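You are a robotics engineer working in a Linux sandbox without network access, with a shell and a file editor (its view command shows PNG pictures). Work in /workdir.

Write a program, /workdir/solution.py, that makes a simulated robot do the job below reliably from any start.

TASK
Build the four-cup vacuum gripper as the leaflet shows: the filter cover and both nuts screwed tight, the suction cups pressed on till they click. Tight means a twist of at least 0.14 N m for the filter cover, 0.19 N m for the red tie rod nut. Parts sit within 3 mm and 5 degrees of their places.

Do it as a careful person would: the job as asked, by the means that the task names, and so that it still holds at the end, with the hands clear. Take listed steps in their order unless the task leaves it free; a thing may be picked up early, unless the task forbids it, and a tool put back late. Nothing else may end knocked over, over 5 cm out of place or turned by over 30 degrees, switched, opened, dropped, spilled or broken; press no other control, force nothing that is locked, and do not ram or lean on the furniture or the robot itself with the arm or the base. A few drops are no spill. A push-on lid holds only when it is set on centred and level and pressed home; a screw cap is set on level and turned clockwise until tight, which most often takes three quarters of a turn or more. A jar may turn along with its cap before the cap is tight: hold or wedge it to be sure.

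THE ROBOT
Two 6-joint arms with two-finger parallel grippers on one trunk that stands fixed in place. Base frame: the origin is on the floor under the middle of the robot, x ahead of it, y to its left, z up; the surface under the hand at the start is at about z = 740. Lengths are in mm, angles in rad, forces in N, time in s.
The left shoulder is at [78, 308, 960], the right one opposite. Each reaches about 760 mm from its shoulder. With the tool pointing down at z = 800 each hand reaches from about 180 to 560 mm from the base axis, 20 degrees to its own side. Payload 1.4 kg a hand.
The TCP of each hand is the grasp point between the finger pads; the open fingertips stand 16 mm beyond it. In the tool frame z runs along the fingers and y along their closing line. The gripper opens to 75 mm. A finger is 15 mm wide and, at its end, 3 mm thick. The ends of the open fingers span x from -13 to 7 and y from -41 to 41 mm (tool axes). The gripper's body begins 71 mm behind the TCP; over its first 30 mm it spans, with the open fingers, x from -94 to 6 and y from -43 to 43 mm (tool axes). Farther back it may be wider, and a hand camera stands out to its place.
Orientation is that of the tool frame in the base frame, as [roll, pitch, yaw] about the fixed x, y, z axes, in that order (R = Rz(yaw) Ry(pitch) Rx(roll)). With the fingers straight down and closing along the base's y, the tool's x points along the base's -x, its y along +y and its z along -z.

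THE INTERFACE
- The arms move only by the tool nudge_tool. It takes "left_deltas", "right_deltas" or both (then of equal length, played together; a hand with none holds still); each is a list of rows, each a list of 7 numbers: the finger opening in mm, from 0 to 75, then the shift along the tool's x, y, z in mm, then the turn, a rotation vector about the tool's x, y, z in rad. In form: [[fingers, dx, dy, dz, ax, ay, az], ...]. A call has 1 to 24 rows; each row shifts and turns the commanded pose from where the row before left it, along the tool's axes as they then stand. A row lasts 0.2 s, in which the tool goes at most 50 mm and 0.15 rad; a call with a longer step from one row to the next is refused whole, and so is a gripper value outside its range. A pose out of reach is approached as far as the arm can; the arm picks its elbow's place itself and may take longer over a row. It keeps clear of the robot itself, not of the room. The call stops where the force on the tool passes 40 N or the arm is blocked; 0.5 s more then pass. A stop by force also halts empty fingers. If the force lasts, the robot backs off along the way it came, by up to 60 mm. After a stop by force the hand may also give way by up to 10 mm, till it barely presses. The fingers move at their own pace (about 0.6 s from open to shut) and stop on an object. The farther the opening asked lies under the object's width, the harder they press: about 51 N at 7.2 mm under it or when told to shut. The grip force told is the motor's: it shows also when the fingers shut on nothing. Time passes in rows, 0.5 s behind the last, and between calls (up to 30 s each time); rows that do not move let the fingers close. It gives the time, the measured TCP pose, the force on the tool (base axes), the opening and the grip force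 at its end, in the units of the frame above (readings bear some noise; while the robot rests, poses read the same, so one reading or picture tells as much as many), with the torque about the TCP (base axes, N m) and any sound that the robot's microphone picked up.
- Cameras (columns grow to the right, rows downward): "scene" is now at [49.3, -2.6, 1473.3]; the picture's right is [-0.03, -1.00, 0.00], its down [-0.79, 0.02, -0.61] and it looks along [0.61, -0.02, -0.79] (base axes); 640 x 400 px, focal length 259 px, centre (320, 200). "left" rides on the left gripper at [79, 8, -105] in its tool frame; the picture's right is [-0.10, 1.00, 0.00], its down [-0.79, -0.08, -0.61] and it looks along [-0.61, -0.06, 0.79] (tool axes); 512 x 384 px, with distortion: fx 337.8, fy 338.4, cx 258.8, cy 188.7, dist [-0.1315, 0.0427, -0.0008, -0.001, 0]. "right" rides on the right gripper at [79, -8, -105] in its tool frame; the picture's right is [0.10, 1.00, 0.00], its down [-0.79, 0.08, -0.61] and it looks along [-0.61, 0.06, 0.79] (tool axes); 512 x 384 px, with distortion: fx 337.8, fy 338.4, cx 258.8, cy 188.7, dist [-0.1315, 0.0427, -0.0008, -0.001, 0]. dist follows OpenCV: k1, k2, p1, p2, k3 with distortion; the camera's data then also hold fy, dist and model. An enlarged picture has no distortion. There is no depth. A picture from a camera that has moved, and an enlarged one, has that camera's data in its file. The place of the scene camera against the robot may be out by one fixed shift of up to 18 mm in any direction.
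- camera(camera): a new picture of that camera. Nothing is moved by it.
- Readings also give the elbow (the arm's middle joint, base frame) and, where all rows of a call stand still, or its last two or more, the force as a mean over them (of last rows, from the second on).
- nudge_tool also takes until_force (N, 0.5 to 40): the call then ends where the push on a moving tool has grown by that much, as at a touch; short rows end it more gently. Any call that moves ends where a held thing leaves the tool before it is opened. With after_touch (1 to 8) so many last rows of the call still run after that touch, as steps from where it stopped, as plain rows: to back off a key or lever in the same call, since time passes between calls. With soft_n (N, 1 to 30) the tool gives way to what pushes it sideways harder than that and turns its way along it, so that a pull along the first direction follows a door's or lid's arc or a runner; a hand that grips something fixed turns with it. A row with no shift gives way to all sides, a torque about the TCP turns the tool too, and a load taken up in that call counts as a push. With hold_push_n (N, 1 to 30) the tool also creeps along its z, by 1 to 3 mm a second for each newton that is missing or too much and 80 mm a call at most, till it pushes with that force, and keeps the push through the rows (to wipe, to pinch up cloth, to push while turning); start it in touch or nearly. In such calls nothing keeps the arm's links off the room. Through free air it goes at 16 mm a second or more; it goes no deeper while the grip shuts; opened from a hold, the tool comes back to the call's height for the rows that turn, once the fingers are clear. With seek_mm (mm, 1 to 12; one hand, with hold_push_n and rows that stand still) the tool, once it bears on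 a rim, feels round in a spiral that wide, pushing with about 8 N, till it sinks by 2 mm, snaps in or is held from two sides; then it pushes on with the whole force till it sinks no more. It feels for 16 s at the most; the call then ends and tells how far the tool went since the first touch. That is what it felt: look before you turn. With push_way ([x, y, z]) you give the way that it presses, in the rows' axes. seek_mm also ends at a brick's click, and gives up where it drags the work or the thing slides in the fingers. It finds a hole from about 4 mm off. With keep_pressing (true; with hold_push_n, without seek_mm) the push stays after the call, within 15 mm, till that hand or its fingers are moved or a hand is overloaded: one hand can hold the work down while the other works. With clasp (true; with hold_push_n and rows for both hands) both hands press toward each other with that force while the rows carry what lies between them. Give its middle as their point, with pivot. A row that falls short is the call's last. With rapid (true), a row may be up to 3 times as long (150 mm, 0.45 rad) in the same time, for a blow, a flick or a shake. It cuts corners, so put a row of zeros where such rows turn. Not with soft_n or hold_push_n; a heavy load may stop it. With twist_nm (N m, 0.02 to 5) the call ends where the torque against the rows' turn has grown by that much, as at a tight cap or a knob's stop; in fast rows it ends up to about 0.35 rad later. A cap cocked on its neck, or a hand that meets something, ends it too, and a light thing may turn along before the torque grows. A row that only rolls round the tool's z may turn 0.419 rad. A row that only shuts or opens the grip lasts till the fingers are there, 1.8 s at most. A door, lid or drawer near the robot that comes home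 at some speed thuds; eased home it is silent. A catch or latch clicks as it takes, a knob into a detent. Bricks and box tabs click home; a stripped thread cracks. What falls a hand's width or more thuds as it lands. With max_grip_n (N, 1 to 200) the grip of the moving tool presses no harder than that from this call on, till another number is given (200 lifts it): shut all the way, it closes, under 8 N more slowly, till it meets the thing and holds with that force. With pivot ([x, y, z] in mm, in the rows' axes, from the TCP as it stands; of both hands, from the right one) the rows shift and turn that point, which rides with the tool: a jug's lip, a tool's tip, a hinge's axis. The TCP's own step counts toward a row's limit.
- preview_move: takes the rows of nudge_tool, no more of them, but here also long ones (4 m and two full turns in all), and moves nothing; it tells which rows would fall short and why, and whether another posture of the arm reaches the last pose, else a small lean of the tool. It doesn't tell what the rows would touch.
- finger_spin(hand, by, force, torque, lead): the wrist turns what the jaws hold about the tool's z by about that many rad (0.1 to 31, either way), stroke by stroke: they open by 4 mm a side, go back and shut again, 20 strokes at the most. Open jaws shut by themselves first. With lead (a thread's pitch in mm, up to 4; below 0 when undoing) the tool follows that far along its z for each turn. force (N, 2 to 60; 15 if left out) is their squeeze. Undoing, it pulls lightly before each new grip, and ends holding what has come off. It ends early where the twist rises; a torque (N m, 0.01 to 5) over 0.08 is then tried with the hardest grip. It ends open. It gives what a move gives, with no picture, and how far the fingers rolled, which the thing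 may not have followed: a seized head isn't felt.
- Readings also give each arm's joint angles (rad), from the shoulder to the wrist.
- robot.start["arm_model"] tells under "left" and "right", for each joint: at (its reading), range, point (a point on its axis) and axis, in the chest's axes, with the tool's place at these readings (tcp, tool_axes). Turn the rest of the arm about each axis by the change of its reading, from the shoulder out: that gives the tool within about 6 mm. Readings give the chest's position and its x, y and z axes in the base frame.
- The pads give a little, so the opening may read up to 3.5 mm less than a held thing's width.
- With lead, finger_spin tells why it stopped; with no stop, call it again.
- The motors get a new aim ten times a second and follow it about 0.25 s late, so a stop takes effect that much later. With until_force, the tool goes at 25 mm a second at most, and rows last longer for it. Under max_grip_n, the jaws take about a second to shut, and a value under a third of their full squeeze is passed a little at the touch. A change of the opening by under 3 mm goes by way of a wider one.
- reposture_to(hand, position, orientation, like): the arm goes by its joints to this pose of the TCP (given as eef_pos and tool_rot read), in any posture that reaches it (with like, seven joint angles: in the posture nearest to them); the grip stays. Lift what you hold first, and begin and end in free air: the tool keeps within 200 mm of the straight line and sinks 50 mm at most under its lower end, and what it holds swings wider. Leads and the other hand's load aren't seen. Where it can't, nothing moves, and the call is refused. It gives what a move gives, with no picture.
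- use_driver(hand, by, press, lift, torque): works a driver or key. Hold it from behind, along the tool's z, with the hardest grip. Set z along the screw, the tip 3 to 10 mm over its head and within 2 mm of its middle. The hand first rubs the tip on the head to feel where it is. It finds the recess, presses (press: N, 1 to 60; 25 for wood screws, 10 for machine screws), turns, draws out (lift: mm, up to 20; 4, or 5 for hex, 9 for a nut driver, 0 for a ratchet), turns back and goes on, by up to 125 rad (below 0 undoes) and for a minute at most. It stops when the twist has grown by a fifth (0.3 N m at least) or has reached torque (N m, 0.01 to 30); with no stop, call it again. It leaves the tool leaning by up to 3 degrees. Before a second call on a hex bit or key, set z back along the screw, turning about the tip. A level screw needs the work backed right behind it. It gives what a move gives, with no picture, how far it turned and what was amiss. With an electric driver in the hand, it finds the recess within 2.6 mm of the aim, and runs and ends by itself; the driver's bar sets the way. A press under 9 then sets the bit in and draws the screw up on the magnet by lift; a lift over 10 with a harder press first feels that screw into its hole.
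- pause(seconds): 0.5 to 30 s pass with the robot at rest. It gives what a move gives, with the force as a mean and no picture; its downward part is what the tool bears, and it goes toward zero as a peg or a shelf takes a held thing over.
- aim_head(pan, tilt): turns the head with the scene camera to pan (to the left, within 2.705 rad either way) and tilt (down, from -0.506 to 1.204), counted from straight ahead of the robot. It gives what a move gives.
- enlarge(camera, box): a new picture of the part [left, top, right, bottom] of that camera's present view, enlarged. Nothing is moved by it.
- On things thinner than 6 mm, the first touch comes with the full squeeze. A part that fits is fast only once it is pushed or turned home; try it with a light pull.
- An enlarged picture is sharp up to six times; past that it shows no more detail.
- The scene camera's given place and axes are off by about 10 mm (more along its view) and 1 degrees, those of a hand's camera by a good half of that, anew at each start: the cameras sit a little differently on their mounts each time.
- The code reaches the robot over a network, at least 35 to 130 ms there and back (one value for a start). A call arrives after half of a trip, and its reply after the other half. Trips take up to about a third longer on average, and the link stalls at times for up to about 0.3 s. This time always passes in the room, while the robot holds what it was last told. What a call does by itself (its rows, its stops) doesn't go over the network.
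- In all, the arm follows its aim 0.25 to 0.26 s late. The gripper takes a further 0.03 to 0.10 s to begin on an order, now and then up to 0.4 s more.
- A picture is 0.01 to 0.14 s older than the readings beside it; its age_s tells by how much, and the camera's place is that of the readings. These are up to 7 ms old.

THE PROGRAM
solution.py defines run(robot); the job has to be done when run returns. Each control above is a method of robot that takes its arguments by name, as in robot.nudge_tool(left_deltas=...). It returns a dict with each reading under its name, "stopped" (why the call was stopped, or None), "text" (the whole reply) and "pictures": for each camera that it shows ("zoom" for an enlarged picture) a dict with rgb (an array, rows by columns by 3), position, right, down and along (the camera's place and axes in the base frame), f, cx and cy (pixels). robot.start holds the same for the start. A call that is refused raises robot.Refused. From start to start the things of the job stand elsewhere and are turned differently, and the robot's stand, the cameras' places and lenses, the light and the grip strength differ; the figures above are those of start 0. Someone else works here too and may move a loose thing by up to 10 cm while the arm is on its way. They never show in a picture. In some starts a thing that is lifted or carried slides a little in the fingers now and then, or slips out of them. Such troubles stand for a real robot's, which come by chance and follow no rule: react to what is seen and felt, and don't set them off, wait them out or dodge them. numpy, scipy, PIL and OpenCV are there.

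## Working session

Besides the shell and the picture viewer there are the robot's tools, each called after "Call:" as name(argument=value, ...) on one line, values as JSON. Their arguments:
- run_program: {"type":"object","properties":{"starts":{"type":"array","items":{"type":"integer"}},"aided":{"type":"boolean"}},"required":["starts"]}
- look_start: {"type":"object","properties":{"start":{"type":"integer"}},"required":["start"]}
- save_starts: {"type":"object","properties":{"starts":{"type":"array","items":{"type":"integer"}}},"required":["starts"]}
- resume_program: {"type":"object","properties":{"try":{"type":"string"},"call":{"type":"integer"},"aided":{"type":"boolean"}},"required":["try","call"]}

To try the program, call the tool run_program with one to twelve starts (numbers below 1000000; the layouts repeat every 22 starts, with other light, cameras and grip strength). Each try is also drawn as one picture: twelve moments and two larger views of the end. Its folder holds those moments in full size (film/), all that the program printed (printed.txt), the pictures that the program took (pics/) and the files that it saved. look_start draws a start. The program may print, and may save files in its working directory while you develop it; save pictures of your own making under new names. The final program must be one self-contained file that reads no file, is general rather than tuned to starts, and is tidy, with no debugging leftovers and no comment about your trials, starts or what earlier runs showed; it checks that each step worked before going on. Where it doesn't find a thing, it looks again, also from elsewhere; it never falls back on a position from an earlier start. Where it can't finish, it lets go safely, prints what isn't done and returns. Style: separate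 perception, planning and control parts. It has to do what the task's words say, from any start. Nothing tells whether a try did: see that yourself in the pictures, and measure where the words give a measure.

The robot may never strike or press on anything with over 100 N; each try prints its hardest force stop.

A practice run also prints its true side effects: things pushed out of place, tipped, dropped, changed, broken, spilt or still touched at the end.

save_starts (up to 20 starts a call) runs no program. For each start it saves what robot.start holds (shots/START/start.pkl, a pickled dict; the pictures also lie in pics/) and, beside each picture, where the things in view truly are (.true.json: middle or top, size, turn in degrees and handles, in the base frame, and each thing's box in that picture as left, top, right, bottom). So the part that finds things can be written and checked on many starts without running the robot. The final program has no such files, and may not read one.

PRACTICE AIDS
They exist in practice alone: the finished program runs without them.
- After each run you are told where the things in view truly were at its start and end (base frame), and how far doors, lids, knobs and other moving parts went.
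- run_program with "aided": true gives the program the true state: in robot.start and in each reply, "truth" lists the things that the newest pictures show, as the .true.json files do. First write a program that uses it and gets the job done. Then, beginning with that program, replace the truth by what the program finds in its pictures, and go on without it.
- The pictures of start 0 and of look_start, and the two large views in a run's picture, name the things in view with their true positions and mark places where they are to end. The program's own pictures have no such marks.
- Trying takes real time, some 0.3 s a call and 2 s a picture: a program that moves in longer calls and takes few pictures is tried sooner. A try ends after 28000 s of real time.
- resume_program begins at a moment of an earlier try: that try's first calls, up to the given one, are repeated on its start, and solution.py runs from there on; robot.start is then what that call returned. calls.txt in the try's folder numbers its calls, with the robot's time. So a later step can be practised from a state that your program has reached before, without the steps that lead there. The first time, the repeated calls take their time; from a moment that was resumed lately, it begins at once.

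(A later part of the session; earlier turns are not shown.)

```bash
cd /workdir && cat src/e_find.py
```

```text
# ======================================================================================
# Perception: finding things by their colours and outlines
# ======================================================================================

# Colours are log(red / green) and log(blue / green), counted from the colour of the table.
GROUND_COLOUR = {NOTHING: (0, 0), GREEN: (-0.085, -0.085), BEIGE: (0.125, -0.07)}
GREY_COLOUR = vec(0.075, 0.085)
HUES = {BRASS: (0.28, -0.96), RED: (1, 0.03), TEAL: (-1, 0.08), BLUE: (-0.7, 0.7)}
GREYS = (METAL, MIRROR, WIRE, WHITE)
EDGE_WORTH = 3.0
BORDER = 50
LEAFLET_WIDTH = 424.0


def ramp(value, low, high):
    return np.clip((value - low) / (high - low), 0, 1)


def pixel_grid(low, high):
    return np.stack(np.meshgrid(np.arange(low[0], high[0]), np.arange(low[1], high[1])), axis=-1).astype(float)


def window(image, low, high):
    """A rectangle cut from an image, filled with zeros where it lies outside."""
    cut = np.zeros((high[1] - low[1], high[0] - low[0]), np.float32)
    (u0, v0), (u1, v1) = np.maximum(low, 0), np.minimum(high, image.shape[::-1])
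    if u1 > u0 and v1 > v0:
        cut[v0 - low[1]:v1 - low[1], u0 - low[0]:u1 - low[0]] = image[v0:v1, u0:u1]
    return cut


def chroma(rgb):
    level = np.log(rgb + 6)
    return level[..., ::2] - level[..., 1:2]


def silhouette(view, bodies):
    """The materials that some bodies show in a view, and the first and last pixel of their box."""
    corners = view.project(np.concatenate([pose(shape.box_corners) for shape, pose in bodies]))
    low = np.clip(np.floor(corners.min(0)) - 1, -BORDER, view.size + BORDER - 2).astype(int)
    high = np.clip(np.ceil(corners.max(0)) + 2, low + 2, view.size + BORDER).astype(int)
    rays = view.rays(pixel_grid(low, high))
    return cast_all(bodies, view.pose.p, rays.reshape(-1, 3))[1].reshape(rays.shape[:2]), low, high


class Evidence:
    """For each material, how much each pixel of a view speaks for a yet unknown thing made of it.
    It is reckoned on a picture with so many times fewer pixels each way as `factor` says."""

    def __init__(self, view, factor, known=(), furniture=None):
        self.fine, self.view, self.maps = view, view.reduced(factor), {}
        self.known = np.zeros(self.view.rgb.shape[:2], int)
        self.open = self.view.rgb.max(-1) > 0
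        if furniture:
            self.open &= ~furniture.blind_spots(self.view)
        for body in known:
            self.paint(body)
        self.hidden = np.zeros(self.open.shape, bool)
        for body in self.view.occluders():
            self.hidden |= self.shown(body) > 0
        self.open &= ~self.hidden
        ground = np.zeros(self.known.shape + (2,), np.float32)
        for material, colour in GROUND_COLOUR.items():
            ground[self.known == material] = colour
        colour, bright = chroma(self.view.rgb), np.log(self.view.rgb[..., 1] + 6)
        bare = self.open & ~self.view.glare & (self.known <= BEIGE) & (np.linalg.norm(colour - ground, axis=-1) < 0.05)
        if bare.sum() > 200:
            colour -= np.median((colour - ground)[bare], axis=0)
        self.bright = bright - (np.median(bright[bare]) if bare.sum() > 200 else np.percentile(bright, 75))
        self.likeness = self.likenesses(colour, ground, self.roughness(factor))
        self.edges = self.edge_field(colour) * ~self.hidden[..., None]

    def roughness(self, factor):
        """How much a surface is striped at the scale of a spring's coils."""
        grey = np.log(self.fine.reduced(max(1, factor // 2)).rgb[..., 1] + 6)
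        ripple = np.clip(600 * np.abs(grey - cv2.GaussianBlur(grey, (0, 0), 1.3)), 0, 255).astype(np.uint8)
        ripple = cv2.resize(cv2.medianBlur(ripple, 11), self.known.shape[::-1], interpolation=cv2.INTER_AREA)
        return ramp(ripple / 600, 0.04, 0.11)

    def likenesses(self, colour, ground, rough):
        strength = np.linalg.norm(colour, axis=-1) + 1e-6
        like = {m: ramp(strength, 0.2, 0.45) * ramp(colour @ hue / strength, 0.8, 0.92) for m, hue in HUES.items()}
        toward, pale = GREY_COLOUR - ground, strength < 0.25
        grey = ((colour - ground) * toward).sum(-1) / (toward ** 2).sum(-1) * pale * ramp(colour[..., 1], -0.07, -0.03)
        grey = np.where(self.view.glare, 0.4, grey)
        like[BLACK] = ramp(-self.bright, 0.7, 1.1) * (strength < 0.3)
        like[METAL] = like[WHITE] = ramp(grey, 0.15, 0.55) * (1 - like[BLACK]) * (1 - 0.6 * rough)
        like[MIRROR] = ramp(grey, 0.12, 0.45) * ~self.view.glare
        like[WIRE] = pale * np.maximum(rough * ramp(cv2.blur(grey, (3, 3)), -0.05, 0.2), 0.25 * like[MIRROR])
        for material in (GREEN, BEIGE):
            like[material] = ramp(np.linalg.norm(colour - GROUND_COLOUR[material], axis=-1), 0.07, 0.04)
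        like[BEIGE] = np.maximum(like[BEIGE], 0.5 * self.view.glare)
        return like

    def edge_field(self, colour):
        """Edge strength times the cosine and the sine of twice the direction across the edge."""
        layers = np.dstack([self.bright, 1.5 * np.clip(colour, -0.3, 0.3)]).astype(np.float32)
        gx, gy = cv2.Sobel(layers, -1, 1, 0) / 4, cv2.Sobel(layers, -1, 0, 1) / 4
        field = np.dstack([(gx * gx - gy * gy).sum(-1), 2 * (gx * gy).sum(-1)])
        return field / (np.linalg.norm(field, axis=-1, keepdims=True) + 0.12 ** 2)

    def shown(self, body):
        material, low, _ = silhouette(self.view, [body])
        return window(material, -low, self.view.size.astype(int) - low).astype(int)

    def paint(self, body):
        """Enters a body as known."""
        material = self.shown(body)
        self.known = np.where((material > BEIGE) | (self.known == NOTHING), material, self.known)
        self.maps = {}

    def near(self, materials):
        return cv2.dilate(np.isin(self.known, materials).astype(np.uint8), np.ones((3, 3))) > 0

    def of(self, material):
        if material not in self.maps:
            taken = self.near(range(METAL, BLUE + 1))
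            if material in ('cos', 'sin'):
                worth = self.edges[..., int(material == 'sin')] * np.where(taken, 0.3, 1.0)
            else:
                like = self.likeness[material] * ~self.near(GREYS + (HOLE, BLACK) if material in GREYS else [material])
                doubt = {MIRROR: 0.05, WHITE: 0.6}.get(material, 1.0)
                worth = (like - (1 - like) * np.where(taken, 0.15, 1.0) * doubt) * self.open
            self.maps[material] = worth.astype(np.float32)
        return self.maps[material]

    def blobs(self, materials, least):
        """The middle pixels of the patches of `least` mm2 or more that nothing known explains, largest first."""
        mask = np.any([self.of(material) > 0.2 for material in materials], axis=0).astype(np.uint8)
        _, _, stats, middles = cv2.connectedComponentsWithStats(cv2.morphologyEx(mask, cv2.MORPH_CLOSE, np.ones((3, 3))))
        found = [(stat[cv2.CC_STAT_AREA] / self.view.scale(self.view.on_level(middle, TABLE_Z + 20)) ** 2, tuple(middle))
                 for stat, middle in zip(stats[1:], middles[1:]) if stat[cv2.CC_STAT_AREA] > 3]
        return [vec(*middle) for area, middle in sorted(found, reverse=True) if area > least]

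    def slide(self, bodies, steps, scale, others=()):
        """Slides the image of some bodies by up to so many pixels: the best worth (mm2), its share of
        the greatest possible worth, and the shift that has it."""
        material, low, high = silhouette(self.view, bodies)
        layers = {m: (material == m).astype(np.float32) for m in np.unique(material) if m not in (NOTHING, HOLE)}
        outline = Outline(self.view, bodies, others, 1.5, 2 - BORDER)
        if not layers or not len(outline):
            return 0.0, 0.0, np.zeros(2)
        shown = window(~self.hidden, low, high)
        greatest = sum((layer * shown).sum() for layer in layers.values()) + len(outline) * 1.5 * EDGE_WORTH * scale
        u, v = np.clip(np.round(outline.pixels).astype(int) - low, 0, high - low - 1).T
        nx, ny = outline.normals.T
        for name, value in (('cos', nx * nx - ny * ny), ('sin', 2 * nx * ny)):
            layers[name] = np.zeros(material.shape, np.float32)
            np.add.at(layers[name], (v, u), value * 1.5 * EDGE_WORTH * scale)
        worth = sum(cv2.matchTemplate(window(self.of(m), low - steps, high + steps), layer, cv2.TM_CCORR)
                    for m, layer in layers.items())
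        _, best, _, where = cv2.minMaxLoc(worth)
        return best / scale ** 2, best / greatest, vec(*where) - steps

    def match(self, shape, pose, reach):
        """As slide, for one body that moves on its level by up to `reach` mm; gives its pose last."""
        middle = pose(shape.middle)
        scale = self.view.scale(middle)
        worth, share, shift = self.slide([(shape, pose)], math.ceil(reach * scale), scale)
        return worth, share, centred_on(self.view, self.view.project(middle) + shift, shape, pose)


class Thing:
    """A thing of some kind at a pose in the base frame."""

    def __init__(self, kind, pose, shape=None):
        self.kind, self.pose, self.shape = kind, pose, shape or kind.shape

    @property
    def body(self):
        return self.shape, self.pose

    @property
    def middle(self):
        return self.pose(self.shape.middle)

    @property
    def lying(self):
        return abs(self.pose.axis[2]) < 0.7


def bodies_of(things):
    return [thing.body for thing in things]


def pose_prior(shift, turn, axes=np.eye(3)):
    """The information matrix for standard deviations along and about the given axes."""
    prior = np.zeros((6, 6))
    prior[:3, :3] = axes @ np.diag(np.ones(3) / np.square(shift)) @ axes.T
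    prior[3:, 3:] = axes @ np.diag(np.ones(3) / np.square(turn)) @ axes.T
    return prior


def resting_prior(thing, height_error):
    """How far a thing that rests on something may be from a first guess of its pose."""
    if thing.kind in (CARRIER, KEEPER):
        return pose_prior((8, 8, 6), (0.1, 0.07, 0.1), rot_z(thing.pose.yaw))
    if thing.lying:
        return pose_prior((5, 5, height_error + 0.5), (0.02, 0.08, 0.25), rot_z(azimuth(thing.pose.axis)))
    return pose_prior((5, 5, height_error), (0.01, 0.01, 0.1))


def ground_level(spot, boards):
    on_board = any(np.all(np.abs(board.pose.inv()(spot)[:2]) < BOARD_SIZE / 2) for board in boards)
    return TABLE_Z + BOARD_TOP * on_board


def resting_poses(kind, spot):
    poses = [kind.upright(spot)] + ([] if kind.reversible else [kind.inverted(spot)])
    return poses + [kind.lying(spot, k * math.pi / 8) for k in range(8 if kind.reversible else 16)]


def centred_on(view, pixel, shape, pose):
    middle = pose(shape.middle)
    return pose.shifted(view.on_level(pixel, middle[2]) - middle)


class Sighting:
    """A guess at a thing after it has been fitted to a view, and how well it explains that view."""

    def __init__(self, thing, evidence, others, height_error, reaches=(4, 3, 2, 2)):
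        view = evidence.fine
        self.fit = fit_edges([view], [thing.body], others, reaches, resting_prior(thing, height_error))
        self.thing = Thing(thing.kind, self.fit.motion * thing.pose, thing.shape)
        worth, self.share, _ = evidence.match(*self.thing.body, 0)
        length = self.fit.count * OUTLINE_STEP / view.scale(thing.middle)
        self.worth = worth + 2 * EDGE_WORTH * length * (self.fit.support - 0.45)


def explain_blob(evidence, pixel, kinds, known, boards, height_error):
    """The best sighting of a round part, of any of the kinds and in any resting pose, near a pixel."""
    level = ground_level(evidence.view.on_level(pixel, TABLE_Z + 20), boards)
    sightings = []
    for kind in kinds:
        tries = [evidence.match(kind.shape, centred_on(evidence.view, pixel, kind.shape, pose), 22)
                 for pose in resting_poses(kind, level * UP)]
        tries = sorted(tries[:2], key=lambda t: -t[0]) + sorted(tries[2:], key=lambda t: -t[0])[:2]
        for worth, _, pose in tries:
            if worth < 0.6 * max(t[0] for t in tries):
                continue
            seen = evidence.view.project(pose(kind.shape.middle))
            for ground in (TABLE_Z, TABLE_Z + BOARD_TOP):
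                thing = Thing(kind, centred_on(evidence.view, seen, kind.shape, pose.shifted((ground - level) * UP)))
                if ground_level(thing.middle, boards) == ground:
                    sightings.append(Sighting(thing, evidence, known, height_error))
    return max(sightings, key=lambda s: s.worth, default=None)


def find_round_parts(evidence, kinds, known, boards, height_error):
    """Explains the coloured and the grey patches of a view one by one; the sightings, best first."""
    found, known = [], list(known)
    for materials in ((TEAL,), (RED,), (BRASS,), GREYS):
        suspects = [kind for kind in kinds if kind.material in materials]
        tried = []
        while suspects and len(tried) < 24:
            fresh = [pixel for pixel in evidence.blobs(materials, 50) if all(norm(pixel - t) > 3 for t in tried)]
            if not fresh:
                break
            tried.append(fresh[0])
            best = explain_blob(evidence, fresh[0], suspects, known, boards, height_error)
            if best and best.share > 0.22 and best.worth > 300:
                found.append(best)
                known.append(best.thing.body)
                evidence.paint(best.thing.body)
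    return sorted(found, key=lambda s: -s.worth)


def find_large(evidence, thing, yaws, seeds=2):
    """The best matching pose of a board, a bar or the flange at the largest patches of its material."""
    view, shape, tries = evidence.view, thing.shape, [(0.0, 0.0, None)]
    for pixel in evidence.blobs([thing.kind.material], 300)[:seeds]:
        for yaw in yaws:
            pose = centred_on(view, pixel, shape, Pose(rot_z(yaw), thing.pose.p))
            tries.append(evidence.match(shape, pose, 70))
    pose = max(tries, key=lambda t: t[0])[2]
    if pose is None:
        return None
    tries = [evidence.match(shape, Pose(rot_z(turn * RAD) @ pose.R, pose.p), 12) for turn in (-3, -1.5, 0, 1.5, 3)]
    return Thing(thing.kind, max(tries, key=lambda t: t[0])[2], shape)


def level_camera(view, things):
    """The camera pose at which the given things lie flat on the table. Their poses are refined too."""
    fits = [fit_edges([view], [thing.body], bodies_of(t for t in things if t is not thing), (12, 10, 8, 6, 4, 3, 2, 2))
            for thing in things]
    seen = [(fit.motion * thing.pose, np.linalg.cholesky(fit.information + 1e-6 * np.eye(6)).T, thing)
            for fit, thing in zip(fits, things)]
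    pivot = np.mean([thing.pose.p for thing in things], axis=0)

    def motion(x):
        return Pose(None, pivot).nudged(vec(0, 0, x[0], x[1], x[2], 0)) * Pose(None, -pivot)

    def flat(x, k):
        return Pose(rot_z(x[5 + 3 * k]), (x[3 + 3 * k], x[4 + 3 * k], TABLE_Z))

    def misfit(x):
        middles = [Pose(None, thing.shape.middle) for thing in things]
        return np.concatenate([x[:3] / (30, 0.03, 0.03)] + [
            root @ (motion(x) * pose * middles[k]).twist_to(flat(x, k) * middles[k]) for k, (pose, root, _) in enumerate(seen)])

    x = least_squares(misfit, np.r_[0, 0, 0, [v for pose, _, _ in seen for v in (*pose.p[:2], pose.yaw)]],
                      x_scale='jac', loss='soft_l1').x
    for k, thing in enumerate(things):
        thing.pose = flat(x, k)
    return motion(x) * view.pose


def straight_border(points):
    """Slope and offset of the line x = slope * y + offset that most of the (x, y) points lie on, and these points."""
    ends = points[np.linspace(0, len(points) - 1, 14).astype(int)]
    lines = [np.polyfit((a[1], b[1]), (a[0], b[0]), 1) for a, b in itertools.combinations(ends, 2) if abs(a[1] - b[1]) > 40]
    close = max((np.abs(np.polyval(line, points[:, 1]) - points[:, 0]) < 4 for line in lines), key=np.sum)
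    return np.polyfit(points[close, 1], points[close, 0], 1), points[close]


class Furniture:
    """The table top and the leaflet that stands on it, as frames whose y axis runs along their front edge."""

    def __init__(self, view):
        x, y = np.meshgrid(np.arange(150.0, 900, 2), np.arange(-850.0, 850, 2), indexing='ij')
        ground = np.dstack([x, y, np.full(x.shape, TABLE_Z)])
        pixels = view.project(ground)
        rgb = view.sample(cv2.GaussianBlur(view.rgb, (0, 0), 1.5), pixels)
        seen = view.holds(pixels, 4) & (rgb[..., 1] > 0)
        lit = rgb[..., 1] > 0.45 * np.median(rgb[seen][:, 1])
        colour = chroma(rgb)
        top = seen & lit & ((colour.sum(-1) < 0.07) & (np.abs(colour).max(-1) < 0.16))
        top = self.largest(cv2.morphologyEx(top.astype(np.uint8), cv2.MORPH_OPEN, np.ones((5, 5))))
        self.table = self.front_of(top & (np.abs(y) < 520), ground)
        across = self.table.inv()(ground[top])[:, 1]
        self.ends = np.percentile(across, 0.15), np.percentile(across, 99.85)
        paper = seen & ~top & (x > 580) & self.on_table(ground, 40)
        disc = cv2.getStructuringElement(cv2.MORPH_ELLIPSE, (21, 21))
        core = self.largest(cv2.morphologyEx(paper.astype(np.uint8), cv2.MORPH_OPEN, disc))
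        paper &= cv2.dilate(core.astype(np.uint8), np.ones((1, 31))) > 0
        self.leaflet = self.front_of(paper, ground) if paper.any() else Pose(None, (2000, 0, 0))

    @staticmethod
    def largest(mask):
        count, labels, stats, _ = cv2.connectedComponentsWithStats(mask)
        return labels == (1 + stats[1:, cv2.CC_STAT_AREA].argmax() if count > 1 else -1)

    @staticmethod
    def front_of(mask, ground):
        columns = np.flatnonzero(mask.any(0))
        line, points = straight_border(ground[mask.argmax(0)[columns], columns][:, :2])
        middle = (points[:, 1].min() + points[:, 1].max()) / 2
        return Pose(rot_z(-math.atan(line[0])), (np.polyval(line, middle), middle, TABLE_Z))

    def on_table(self, points, margin=0.0):
        local = self.table.inv()(points)
        return (local[..., 0] > margin) & (local[..., 1] > self.ends[0] + margin) & (local[..., 1] < self.ends[1] - margin)

    def blind_spots(self, view):
        """The pixels of a view that show neither the table top nor anything low that stands on it."""
        pixels = pixel_grid((0, 0), view.size.astype(int))
        ground = view.on_level(pixels, TABLE_Z)
        eye, local = self.leaflet.inv()(view.pose.p), self.leaflet.inv()(ground)
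        share = eye[0] / np.minimum(eye[0] - local[..., 0], -1e-6)
        crossing = eye[1] + share * (local[..., 1] - eye[1])
        beside = np.minimum(np.abs(crossing), np.abs(local[..., 1])) > LEAFLET_WIDTH / 2 + 12
        return ~self.on_table(ground, 1) | (ground[..., 0] > 900) | ((local[..., 0] > -3) & ~beside)
```

```bash
cd /workdir && cat tmp/det.py exp/common.py exp/e3.py tmp/arm1.py tmp/fing2.py mont.py shapefit.py; ls start0 start0/pics pics runs/007_start3 | head -40
```

```text
from dev import *
def draw(view,bodies,others=(),z=1,g=.8):
    im=(255*np.clip(view.rgb/np.percentile(view.rgb,99),0,1)**g).astype(np.uint8); im=cv2.resize(im,None,fx=z,fy=z,interpolation=cv2.INTER_CUBIC)
    o=Outline(view,bodies,others,3)
    for p in (o.pixels+.5)*z-.5: im[int(round(p[1])),int(round(p[0]))]=(255,0,255)
    return im
out=[]
for run in sys.argv[1:]:
    t0=time.time(); L=load(run); S=[p for p in L if p['tag']=='survey']; pic=stitch(S)
    v=View(pic,campose(S[0])); G=np.array([(x,y,740) for x in range(280,700,15) for y in range(-600,700,15)],float)
    v=View(pic,v.pose,table_balance(v,G))
    fur=Furniture(v); ev=Evidence(v,4,[],fur)
    boards=[find_large(ev,Thing(k,Pose(None,740*UP)),np.arange(-48,49,6)*RAD,1) for k in BOARDS]
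    fl=find_large(ev,Thing(FLANGE,Pose(None,740*UP)),np.arange(0,180,6)*RAD,1)
    print(run,time.time()-t0,[(t.pose.p,round(t.pose.yaw/RAD,1)) for t in boards+[fl]])
    for k in range(2):
        C=level_camera(v,boards+[fl]); print(v.pose.twist_to(C)*[1,1,1,57,57,57]); v.pose=C
    print(time.time()-t0,[(t.pose.p,round(t.pose.yaw/RAD,1),round(fit_edges([v],[t.body],reaches=(2,)).support,2)) for t in boards+[fl]])
    fur=Furniture(v); print('table',fur.table.p,fur.table.yaw/RAD,fur.ends,'leaflet',fur.leaflet.p,fur.leaflet.yaw/RAD)
    known=bodies_of(boards+[fl]); ev=Evidence(v,4,known,fur)
    for k in (CARRIER,KEEPER):
        t=find_large(ev,Thing(k,Pose(None,746*UP)),np.arange(0,180,6)*RAD); s=Sighting(t,ev,known,1,(10,8,6,4,3,2,2)); known.append(s.thing.body); ev.paint(s.thing.body)
        print(k.name,s.thing.middle,s.thing.pose.axis,'%.2f %.2f'%(s.share,s.fit.support),time.time()-t0)
    ev=Evidence(v,2,known,fur)
    F=find_round_parts(ev,[FILTER,COVER,SPACER,SPRING,PLUNGER,NUT,CUP],known,boards,.5)
    crops=[]
    for s in F:
        if s.thing.kind.material in GREYS:
            m,l,h=silhouette(v,[s.thing.body]); m=cv2.erode((m>0).astype(np.uint8),np.ones((3,3)))>0; P=v.rgb[l[1]:h[1],l[0]:h[0]]; g=np.log(P[...,1]+6); bg=np.log(np.median(v.rgb[max(l[1]-20,0):h[1]+20,max(l[0]-20,0):h[0]+20,1])+6)
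            tex=np.abs(g-cv2.GaussianBlur(g,(0,0),1.3))
            print('   >',s.thing.kind.name,s.thing.middle.round(),'%.1f'%s.thing.pose.axis[2],'w %.0f sh %.2f su %.2f'%(s.worth,s.share,s.fit.support))
            c=v.project(s.thing.middle).astype(int); crops.append(cv2.resize(np.dstack([window(v.rgb[...,i],c-35,c+35) for i in range(3)]),None,fx=3,fy=3,interpolation=cv2.INTER_CUBIC))
    out.append(np.clip(np.hstack(crops[:9])/np.percentile(v.rgb,99)*255,0,255).astype(np.uint8))
    if 0: print('  ',s.thing.kind.name,s.thing.middle.round(),'%.2f w %.0f sh %.2f su %.2f'%(s.thing.pose.axis[2],s.worth,s.share,s.fit.support))
    print(time.time()-t0)
w=max(o.shape[1] for o in out)
cv2.imwrite('tmp/a.png',np.vstack([np.pad(o,((0,0),(0,w-o.shape[1]),(0,0))) for o in out])[...,::-1])

import pickle, time
np.set_printoptions(precision=2, suppress=True, linewidth=200)
class X:
    def __init__(s, robot):
        s.robot=robot; s.r=dict(robot.start); s.grip={'left':75,'right':75}; s.log=[]
    def pose(s,h): return Pose(Rotation.from_euler('xyz', s.r[h+'_tool_rot']).as_matrix(), s.r[h+'_eef_pos'])
    def q(s,h): return np.delete(np.array(s.r[h+'_joint angles']),2)
    def call(s,name,**k):
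        r=getattr(s.robot,name)(**k)
        if 'left_eef_pos' in r: s.r=r
        if r.get('stopped'): print('STOPPED',name,r['stopped'])
        return r
    def path(s,h,poses,**k):
        cur=s.pose(h); rows=[]
        for P in poses:
            d=cur.inv()*P; rows.append([s.grip[h],*d.p,*rotvec(d.R)]); cur=P
        rows=[[float(v) for v in r] for r in rows]
        for i in range(0,len(rows),24): r=s.call('nudge_tool',**{h+'_deltas':rows[i:i+24]},**k)
        return r
    def line(s,h,T,step=40,**k):
        c=s.pose(h); tw=c.twist_to(T); n=max(1,math.ceil(max(norm(tw[:3])/step,norm(tw[3:])/0.13)))
        return s.path(h,[c.nudged(tw*(i+1)/n) for i in range(n)],**k)
    def joint(s,h,q1):
        q0=s.q(h)
        for n in range(1,100):
            P=[tool_pose(h,q0+(q1-q0)*i/n) for i in range(n+1)]
            P[0]=s.pose(h)
            if all(norm(a.twist_to(b)[:3])<48 and norm(a.twist_to(b)[3:])<0.145 for a,b in zip(P,P[1:])): break
        return s.path(h,P[1:])
    def goto(s,h,T):
        q=joints_for(h,T)
        if q is None: print('unreachable',T.p); return None
        return s.joint(h,q)
    def park(s,h):
        a=SIDE[h]*0.55
        s.goto(h,Pose(tool_axes(a,0.55),shoulder(h)+290*heading(a)+UP*100))
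    def snap(s,cam,box=None,tag=None):
        r=s.robot.enlarge(camera=cam,box=[float(b) for b in box]) if box is not None else s.robot.camera(camera=cam)
        p=dict(r['pictures']['zoom' if box is not None else cam])
        p['cam']=cam; p['box']=box; p['tag']=tag; p['truth']=r.get('truth'); p['read']={k:v for k,v in s.r.items() if k not in('pictures','text','truth','arm_model')}
        p['jpg']=None
        s.log.append(p); return p
    def save(s):
        pickle.dump(s.log,open('log.pkl','wb'))

    def survey(x):
        x.park('left'); x.park('right')
        x.call('aim_head',pan=x.r['head pan, tilt'][0],tilt=1.0)
        p=x.snap('scene')
        C=Pose(np.c_[p['right'],p['down'],p['along']],p['position'])
        W=np.array([[a,b,750] for a in(200,800) for b in(-620,760)]); c=C.inv()(W); uv=c[:,:2]/c[:,2:]*p['f']+[p['cx'],p['cy']]
        lo=np.maximum(uv.min(0),0); hi=np.minimum(uv.max(0),[640,400])
        nx=math.ceil((hi[0]-lo[0]-20)/140); ny=math.ceil((hi[1]-lo[1]-15)/85)
        T={}
        for v in np.linspace(lo[1],hi[1]-100,ny):
            for u in np.linspace(lo[0],hi[0]-160,nx):
                p=x.snap('scene',[round(u),round(v),round(u)+160,round(v)+100],'survey')
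                for t in p['truth'] or []: T[(t['name'],tuple(t['centre']))]=t
        x.things=list(T.values())
        return x.things
    def via(x,h,T,z=930):
        c=x.pose(h)
        if c.p[2]<z-5:
            for dz in (z,z-20,z-40,z-60):
                U=Pose(c.R,[c.p[0],c.p[1],dz])
                if joints_for(h,U) is not None: x.line(h,U); break
        for dz in (z,z-20,z-40,z-60):
            U=Pose(T.R,[T.p[0],T.p[1],max(dz,T.p[2])])
            if joints_for(h,U) is not None: x.goto(h,U); break
        else: return False
        if joints_for(h,T) is None: return False
        x.line(h,T); return True
def proj(p,W):
    C=Pose(np.c_[p['right'],p['down'],p['along']],p['position']); c=C.inv()(W); return c[...,:2]/c[...,2:]*p['f']+[p['cx'],p['cy']]
HP=np.array([[0,45,16],[0,-45,16],[-94,60,-71],[-94,-60,-71],[110,30,-90],[110,-30,-90],[-110,0,-200],[-60,70,-240],[-60,-70,-240]])
def run(robot):
    x=X(robot); t0=time.time(); rng=np.random.default_rng(int(robot.start['left_eef_pos'][0]))
    x.survey()
    sc=x.log[0]; th=sc['truth']
    for t in th:
        if max(t['size'])>100:
            cx,cy=proj(sc,np.array(t['centre'])); w=80 if 'flange' not in t['name'] else 64
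            x.snap('scene',[cx-w,cy-w*.625,cx+w,cy+w*.625],'s '+t['name'])
    for h in ('right','left'):
        s=SIDE[h]
        for k,(a,lean,g) in enumerate([(-s*1.57,0,75),(-s*1.57,0,20),(0,0.4,75),(0,-0.2,20),(0,1.1,40)]):
            T=Pose(tool_axes(a,lean),[330+120*max(lean,0),s*130,960+100*max(lean,0)])
            if lean==0: T=Pose(rot_y(-0.7)@T.R,[450,s*60,1040])
            x.grip[h]=g
            if x.goto(h,T) is None: continue
            cx,cy=proj(sc,T((-20,0,-70))); w=120
            cx=np.clip(cx,w,640-w); cy=np.clip(cy,75,325)
            x.snap('scene',[cx-w,cy-w*.625,cx+w,cy+w*.625],'hand')
            x.snap(h,[0,0,512,384],'self')
        x.grip[h]=75
        n=0
        while n<36:
            a=rng.uniform(-0.5,1.1)*-s; r=rng.uniform(200,560); lean=rng.choice([0,0,rng.uniform(-0.6,0.8)]); roll=rng.choice([0,1,1])*rng.uniform(-1.9,1.9)
            T=Pose(tool_axes(a+roll,lean),shoulder(h)+r*heading(a)+UP*rng.uniform(-75,-10))
            q=joints_for(h,T,0.06)
            if q is None: continue
            look=T((79,0,-105)); d=T.R@vec(-.75,0,.66); d=T.R@vec(-.45,0,.89); look=look+d*(750-look[2])/d[2]
            if not (300<look[0]<650 and -400<look[1]<480): continue
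            q0=x.q(h); W=np.concatenate([tool_pose(h,q0+(q-q0)*u)(HP) for u in np.linspace(0,1,12)])
            if W[:,2].min()<868 or W[:,0].max()>660 or W[:,1].min()<-560 or (s*W[:,1]).min()<-200: continue
            x.joint(h,q); n+=1
            x.snap(h,[0,0,512,384],'cal')
        x.park(h)
    x.save(); print(time.time()-t0)
from models0 import *
def torques(h,q):
    Fr=arm_frames(h,q); s=SIDE[h]
    axes=[-s*Fr[0].R[:,2],Fr[1].R[:,1],Fr[2].R[:,1],Fr[3].R[:,1],s*Fr[4].R[:,0],s*Fr[5].R[:,2]]
    masses=[(1,Fr[1]((0,0,132)),1.4),(2,Fr[2]((122,0,50)),1.0),(3,Fr[3]((0,0,-50)),.45),(4,Fr[4]((0,0,-30)),.4),(5,Fr[6]((-40,0,-90)),.8)]
    return np.array([sum(axes[j]@np.cross(p-Fr[j].p,vec(0,0,-9.81*m))/1000 for k,p,m in masses if k>=j) for j in range(6)])
for run in ('007_start3','007_start5','007_start7'):
    L=load(run); res,names,_=pickle.load(open(f'tmp/cal_{run}.pkl','rb'))
    for h in ('right','left'):
        D=[(readq(L[i]['read'],h),Pose(R,p),readq(L[i]['read'],h)-readq(L[i-1]['read'],h),readpose(L[i]['read'],h),i) for i,R,p,s,n in res if L[i]['cam']==h and s>=.68]
        if len(D)<8: continue
        N=nominal_cam(h); TQ=[torques(h,d[0]) for d in D]
        G=dict(off=(6,.05),cam=(6,[5]*3+[.02]*3),base=(6,[3]*3+[.01]*3),gain=(6,.02),sag=(6,.01),back=(6,.005),sin=(12,.02),link=(3,2))
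        for use in (('off','cam'),('off','cam','base'),('off','cam','gain'),('off','cam','sag'),('off','cam','gain','sag'),('off','cam','gain','sag','back'),('off','cam','sin','sag'),('off','cam','gain','sag','base'),('off','cam','sin','sag','back','base')):
            sg=np.concatenate([np.ones(G[k][0])*G[k][1] for k in use])
            def un(x):
                o={k:np.zeros(G[k][0]) for k in G}; j=0
                for k in use: o[k]=x[j:j+G[k][0]]; j+=G[k][0]
                return o
            def err(x):
                o=un(x); E=[]
                for (q,C,dq,T,i),tq in zip(D,TQ):
                    qq=q+o['off']+o['gain']*(q-vec(.2,.3,1.7,1.1,1.57,0))+o['sag']*tq+o['back']*np.sign(dq)+o['sin'][:6]*np.sin(q)+o['sin'][6:]*np.cos(q)
                    M=Pose(None,shoulder(h)).nudged(o['base'])*Pose(None,-shoulder(h))*tool_pose(h,qq)*(N.nudged(o['cam']))
                    A=Pose(None,(0,0,230)); E.append((M*A).twist_to(C*A))
                return np.array(E)
            r=least_squares(lambda x:np.r_[(err(x*sg)/[.7,.7,1,.004,.004,.004]).ravel(),x],np.zeros(len(sg)),loss='soft_l1',f_scale=2)
            E=err(r.x*sg); print(run,h,len(D),use,np.sqrt((E**2).mean(0))*[1,1,1,57,57,57])
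            if len(use)>=4 and use[-1] in('back','base'): print('     ',{k:(v*(1 if k in('cam','base') else 57.3)*(vec(1,1,1,57,57,57) if k in('cam','base') else 1)) for k,v in un(r.x*sg).items() if k in use})
from shapefit import *
FP=dict(n0=6.0,z0=16,f0=-4.5,t0=2.6,u0=2.6,n1=6.3,z1=-10,f1=-28,t1=7.3,u1=7,n2=6.5,z2=-45,t2=22,g2=2,f2=-66,fz2=-44,g1=0.0,gf1=0.2,gf2=2)
def fingers(p,w):
    globals().update(p); s=Shape()
    for k in(-1,1):
        V=lambda x,y,z:(x,k*(w/2+y),z)
        A=[V(n0,0,z0),V(n0,t0,z0),V(f0,u0,z0),V(f0,0,z0)]; B=[V(n1,g1,z1),V(n1,t1,z1),V(f1,u1,z1),V(f1,gf1,z1)]; C=[V(n2,g2,z2),V(n2,t2,z2),V(f2,t2,fz2),V(f2,gf2,fz2)]
        s.block(A+B,BLACK).block(B+C,BLACK)
        s.lines+=[(A[1],B[1]),(B[1],C[1]),(A[0],A[1]),(A[0],A[3]),(A[3],B[3]),(B[3],C[3])]
    return s
G=[]
for run in ('010_start5','007_start3','007_start5','007_start7'):
    L=load(run)
    for h in SIDE:
        it=[(View(p,nominal_cam(h)),p['read'][h+'_grip_width']) for p in L if p['cam']==h and p['tag'] in('self','selfz') and p['read'][h+'_grip_width']>10]
        for v,w in it: v.smooth=cv2.GaussianBlur(v.rgb,(0,0),.7)
        v,w=it[0]; sh,q=slide(v,[(fingers(FP,w),Pose())],R=30); d=v.rays(v.centre+sh)-v.rays(v.centre)
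        G.append(dict(items=it,pose=Pose(None,d*140),start=Pose(),prior=np.diag([1/3**2]*3+[1/.008**2]*3),name=(run,h)))
shapefit(fingers,FP,[],G,(10,8,6,4))
FP=shapefit(fingers,FP,[k for k in FP if k not in('u0','u1','g1','g2','z2','fz2','z0','n0')],G,(6,5,4,3,2,2,2),sig=dict(f2=4,f1=3,z1=3,t2=4))
for g in G:
    M=g['pose'].inv()*nominal_cam(g['name'][1]); print(g['name'],nominal_cam(g['name'][1]).twist_to(M)*[1,1,1,57,57,57])
cv2.imwrite('tmp/a.png',np.vstack([np.hstack([draw(g['items'][i][0],[(fingers(FP,g['items'][i][1]),g['pose'])],z=1.5,g=.5) for g,i in r]) for r in(((G[0],1),(G[1],0)),((G[2],0),(G[3],1)))])[...,::-1])
import sys
from PIL import Image
def mont(files, out, cols=2, scale=1.0):
    ims=[Image.open(f).convert('RGB') if isinstance(f,str) else Image.fromarray(f) for f in files]
    w=max(i.width for i in ims);h=max(i.height for i in ims)
    rows=(len(ims)+cols-1)//cols
    M=Image.new('RGB',(w*cols,h*rows))
    for k,i in enumerate(ims): M.paste(i,((k%cols)*w,(k//cols)*h))
    if scale!=1: M=M.resize((int(M.width*scale),int(M.height*scale)),Image.LANCZOS)
    M.save(out)
if __name__=='__main__':
    mont(sys.argv[4:],sys.argv[1],int(sys.argv[2]),float(sys.argv[3]))
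from models0 import *
def shapefit(build,par,free,groups,reaches=(6,4,3,2,2),sig=None,verbose=True):
    """groups: list of dict(items=[(view,arg)],pose=Pose,prior=6x6,others=[]); build(par,arg)->Shape"""
    par=dict(par); p0=np.array([par[k] for k in free],float); n=len(free)
    for g in groups: g.setdefault('start',g['pose'])
    for reach in reaches:
        N=n+6*len(groups); H=np.zeros((N,N)); b=np.zeros(N); sup=[]
        for gi,g in enumerate(groups):
            T=g['pose']; ss=[]
            for view,arg in g['items']:
                sh=build(par,arg); o=Outline(view,[(sh,T)],g.get('others',()),3.0)
                if len(o)<10: continue
                eye=T.inv()(view.pose.p); sp=2.0**(round(2*math.log2(3.0/view.scale(T(sh.middle))))/2)
                base=sh.edges(eye,sp)[0]; J=np.zeros((len(o),N)); Jp=edge_jacobian(view,o,T.p); J[:,n+6*gi:n+6*gi+6]=Jp
                for j,k in enumerate(free):
                    for eps in (1e-3,-1e-3,1e-5):
                        q=build({**par,k:par[k]+eps},arg).edges(eye,sp)[0]
                        if len(q)==len(base): J[:,j]=(((q-base)[o.index]/eps)@T.R.T*Jp[:,:3]).sum(1); break
                off,w=find_edges(view,o,reach); ss.append(np.mean(w*np.exp(-.5*off**2)))
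                w=w/(1+(off/(.5*reach))**2)**2/(.5*reach)**2*min(1,150/len(o))
                H+=(J*w[:,None]).T@J; b+=J.T@(w*off)
            s=slice(n+6*gi,n+6*gi+6); H[s,s]+=g['prior']; b[s]-=g['prior']@g['start'].twist_to(T); g['support']=np.mean(ss) if ss else 0
        S=np.array([(sig or {}).get(k,1.5) for k in free],float)
        H[:n,:n]+=np.diag(1/S**2); b[:n]-=(np.array([par[k] for k in free])-p0)/S**2
        x=np.linalg.solve(H,b)
        for j,k in enumerate(free): par[k]+=x[j]
        for gi,g in enumerate(groups): g['pose']=g['pose'].nudged(x[n+6*gi:n+6*gi+6])
    sd=np.sqrt(np.diag(np.linalg.inv(H)))
    if verbose: print(', '.join('%s=%.2f(%.2f)'%(k,par[k],sd[j]) for j,k in enumerate(free))); print(np.array([g['support'] for g in groups]))
    return par
pics:

runs/007_start3:
calls.txt
film
film.png
log.pkl
pics
printed.txt
solution.py

start0:
pics

start0/pics:
000_left.json
000_left.png
000_right.json
000_right.png
000_scene.json
000_scene.png
```

View /workdir/start0/pics/000_scene.png

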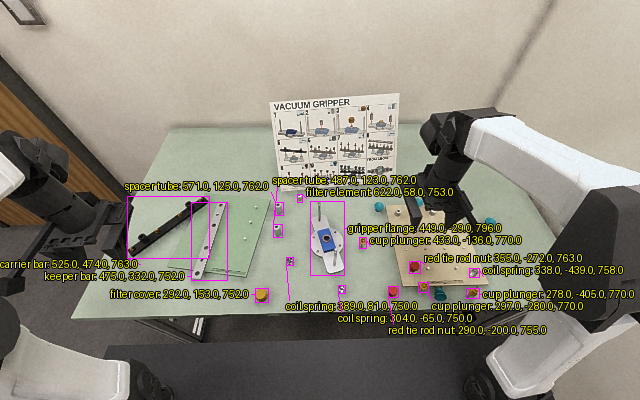

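```bash
cd /workdir && ls runs/001_start0/pics runs/003_start0/pics runs/005_start0/pics | head -80; cat runs/001_start0/printed.txt | head -30; cat shots/0/pics/*scene.true.json 2>/dev/null | head -c 2500; ls shots/0 shots/0/pics
```

```text
runs/001_start0/pics:
000_left.json
000_left.png
000_right.json
000_right.png
000_scene.json
000_scene.png
001_zoom.json
001_zoom.png
002_zoom.json
002_zoom.png
003_zoom.json
003_zoom.png
004_zoom.json
004_zoom.png
005_zoom.json
005_zoom.png
006_zoom.json
006_zoom.png
007_zoom.json
007_zoom.png
008_zoom.json
008_zoom.png

runs/003_start0/pics:
000_left.json
000_left.png
000_right.json
000_right.png
000_scene.json
000_scene.png
097_right.json
097_right.png

runs/005_start0/pics:
000_left.json
000_left.png
000_right.json
000_right.png
000_scene.json
000_scene.png
004_scene.json
004_scene.png
005_zoom.json
005_zoom.png
006_zoom.json
006_zoom.png
007_zoom.json
007_zoom.png
008_zoom.json
008_zoom.png
009_zoom.json
009_zoom.png
010_zoom.json
010_zoom.png
011_zoom.json
011_zoom.png
012_zoom.json
012_zoom.png
015_right.json
015_right.png
020_right.json
020_right.png
023_right.json
023_right.png
028_right.json
028_right.png
033_right.json
033_right.png
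037_right.json
037_right.png
042_right.json
042_right.png
047_right.json
047_right.png
054_left.json
054_left.png
059_left.json
059_left.png
063_left.json
dict_keys(['stopped', 'text', 'time_s', 'left_eef_pos', 'left_tool_rot', 'left_wrist_force', 'left_ft_torque', 'left_grip_width', 'left_finger_force', 'left_joint angles', 'left_elbow', 'right_eef_pos', 'right_tool_rot', 'right_wrist_force', 'right_ft_torque', 'right_grip_width', 'right_finger_force', 'right_joint angles', 'right_elbow', 'chest position', 'chest axes', 'head pan, tilt', 'truth', 'pictures', 'arm_model'])
time_s: 0.0
left_eef_pos: [288.0, 424.9, 984.6]
left_tool_rot: [3.129, 0.005, -3.14]
left_wrist_force: [0.2, -0.4, -0.3]
left_ft_torque: [-0.02, 0.0, -0.03]
left_grip_width: 75.1
left_finger_force: 0.1
left_joint angles: [-0.426, 0.094, 0.0, 1.709, 1.33, 1.581, -0.424]
left_elbow: [100.9, 319.1, 1222.9]
right_eef_pos: [367.2, -259.2, 961.9]
right_tool_rot: [3.14, -0.005, 3.14]
right_wrist_force: [-0.9, 0.1, -0.8]
right_ft_torque: [0.01, -0.01, 0.0]
right_grip_width: 75.1
right_finger_force: 0.1
right_joint angles: [0.115, 0.318, 0.0, 1.527, 1.3, 1.569, 0.115]
right_elbow: [162.1, -288.0, 1210.9]
chest position: [0.1, 0.0, 959.9]
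chest axes: [[1.0, 0.0, 0.0], [0.0, 1.0, 0.0], [0.0, 0.0, 1.0]]
head pan, tilt: [-0.026, 0.909]
stopped None
time_s 0.0
left_eef_pos [288.0, 424.9, 984.6]
left_tool_rot [3.129, 0.005, -3.14]
left_wrist_force [0.2, -0.4, -0.3]
left_ft_torque [-0.02, 0.0, -0.03]
left_grip_width 75.1
left_finger_force 0.1
left_joint angles [-0.426, 0.094, 0.0, 1.709, 1.33, 1.581, -0.424]
{"time_s": 0.0, "things": [{"name": "gripper flange", "centre": [449.0, -29.0, 796.0], "size": [200.0, 104.0, 112.0], "yaw": -165.0, "tilt": 0, "foot_top_z": [740.0, 852.0], "box": [310, 201, 344, 275]}, {"name": "filter element", "centre": [622.0, 58.0, 753.0], "size": [17.0, 17.0, 26.0], "yaw": -39.0, "tilt": 0, "foot_top_z": [740.0, 766.0], "box": [297, 194, 302, 202]}, {"name": "spacer tube", "centre": [571.0, 125.0, 762.0], "size": [22.0, 21.0, 44.0], "yaw": 28.0, "tilt": 0, "foot_top_z": [740.0, 784.0], "box": [275, 202, 283, 215]}, {"name": "spacer tube", "centre": [487.0, 123.0, 762.0], "size": [22.0, 21.0, 44.0], "yaw": -123.0, "tilt": 0, "foot_top_z": [740.0, 784.0], "box": [273, 224, 282, 237]}, {"name": "carrier bar", "centre": [525.0, 474.0, 763.0], "size": [270.0, 32.0, 36.0], "yaw": -43.0, "tilt": 3, "foot_top_z": [740.0, 786.0], "box": [127, 196, 209, 258]}, {"name": "keeper bar", "centre": [475.0, 332.0, 752.0], "size": [270.0, 28.0, 8.0], "yaw": 176.0, "tilt": 0, "foot_top_z": [748.0, 756.0], "box": [191, 202, 227, 280]}, {"name": "cup plunger", "centre": [433.0, -136.0, 770.0], "size": [20.0, 20.0, 61.0], "yaw": -142.0, "tilt": 0, "foot_top_z": [740.0, 801.0], "box": [359, 237, 366, 248]}, {"name": "coil spring", "centre": [389.0, 81.0, 750.0], "size": [18.0, 17.0, 20.0], "yaw": -13.0, "tilt": 0, "foot_top_z": [740.0, 760.0], "box": [286, 257, 293, 265]}, {"name": "cup plunger", "centre":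 [278.0, -405.0, 770.0], "size": [20.0, 20.0, 61.0], "yaw": -85.0, "tilt": 0, "foot_top_z": [740.0, 801.0], "box": [466, 288, 479, 298]}, {"name": "coil spring", "centre": [304.0, -65.0, 750.0], "size": [18.0, 17.0, 20.0], "yaw": 106.0, "tilt": 0, "foot_top_z": [740.0, 760.0], "box": [338, 285, 345, 293]}, {"name": "cup plunger", "centre": [297.0, -280.0, 770.0], "size": [20.0, 20.0, 61.0], "yaw": 113.0, "tilt": 0, "foot_top_z": [740.0, 801.0], "box": [418, 282, 428, 292]}, {"name": "coil spring", "centre": [338.0, -439.0, 758.0], "size": [18.0, 17.0, 20.0], "yaw": 68.0, "tilt": 0, "foot_top_z": [748.0, 768.0], "box": [469, 268, 479, 277]}, {"name": "cup plunger", "centre": [477.0, -484.0, 770.0], "size": [20.0, 20.0, 61.0], "yaw": 157.0, "tilt": 0, "foot_top_z": [740.0, 801.0]}, {"name": "filter cover", "centre": [292.0, 153.0, 752.0], "size": [32.0, 32.0, 24.0], "yaw": -176.0, "tilt": 0, "foot_top_z": [740.0, 763.0], "box": [255, 288, 268, 302]}, {"name": "red tie rod nut", "centre": [290.0, -200.0, 755.0], "size": [26.0, 26.0, 31.0], "yaw": -68.0, "tishots/0:
pics
start.pkl

shots/0/pics:
000_left.json
000_left.png
000_left.true.json
000_right.json
000_right.png
000_right.true.json
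000_scene.json
000_scene.png
000_scene.true.json
```

View /workdir/tmp/z0.png

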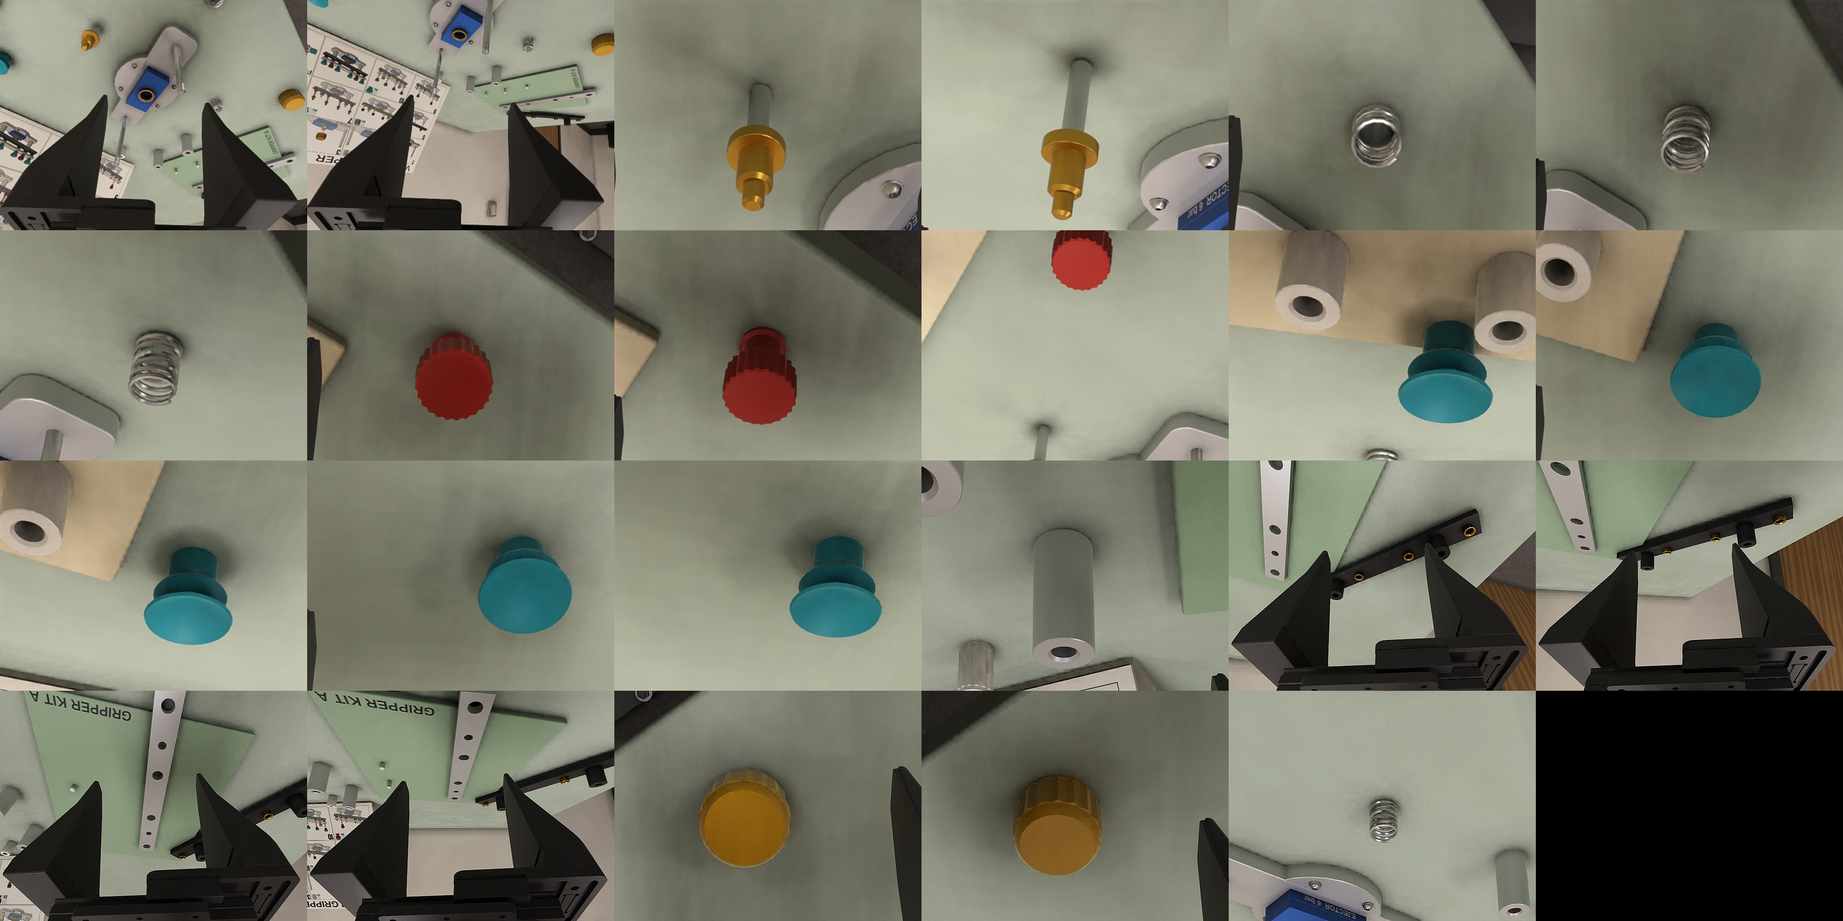

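```bash
cd /workdir && ./py mont.py tmp/b.png 3 1.0 runs/001_start0/pics/00{1,2,3,4,5,6,7,8}_zoom.png
```

```text
(no output)
```

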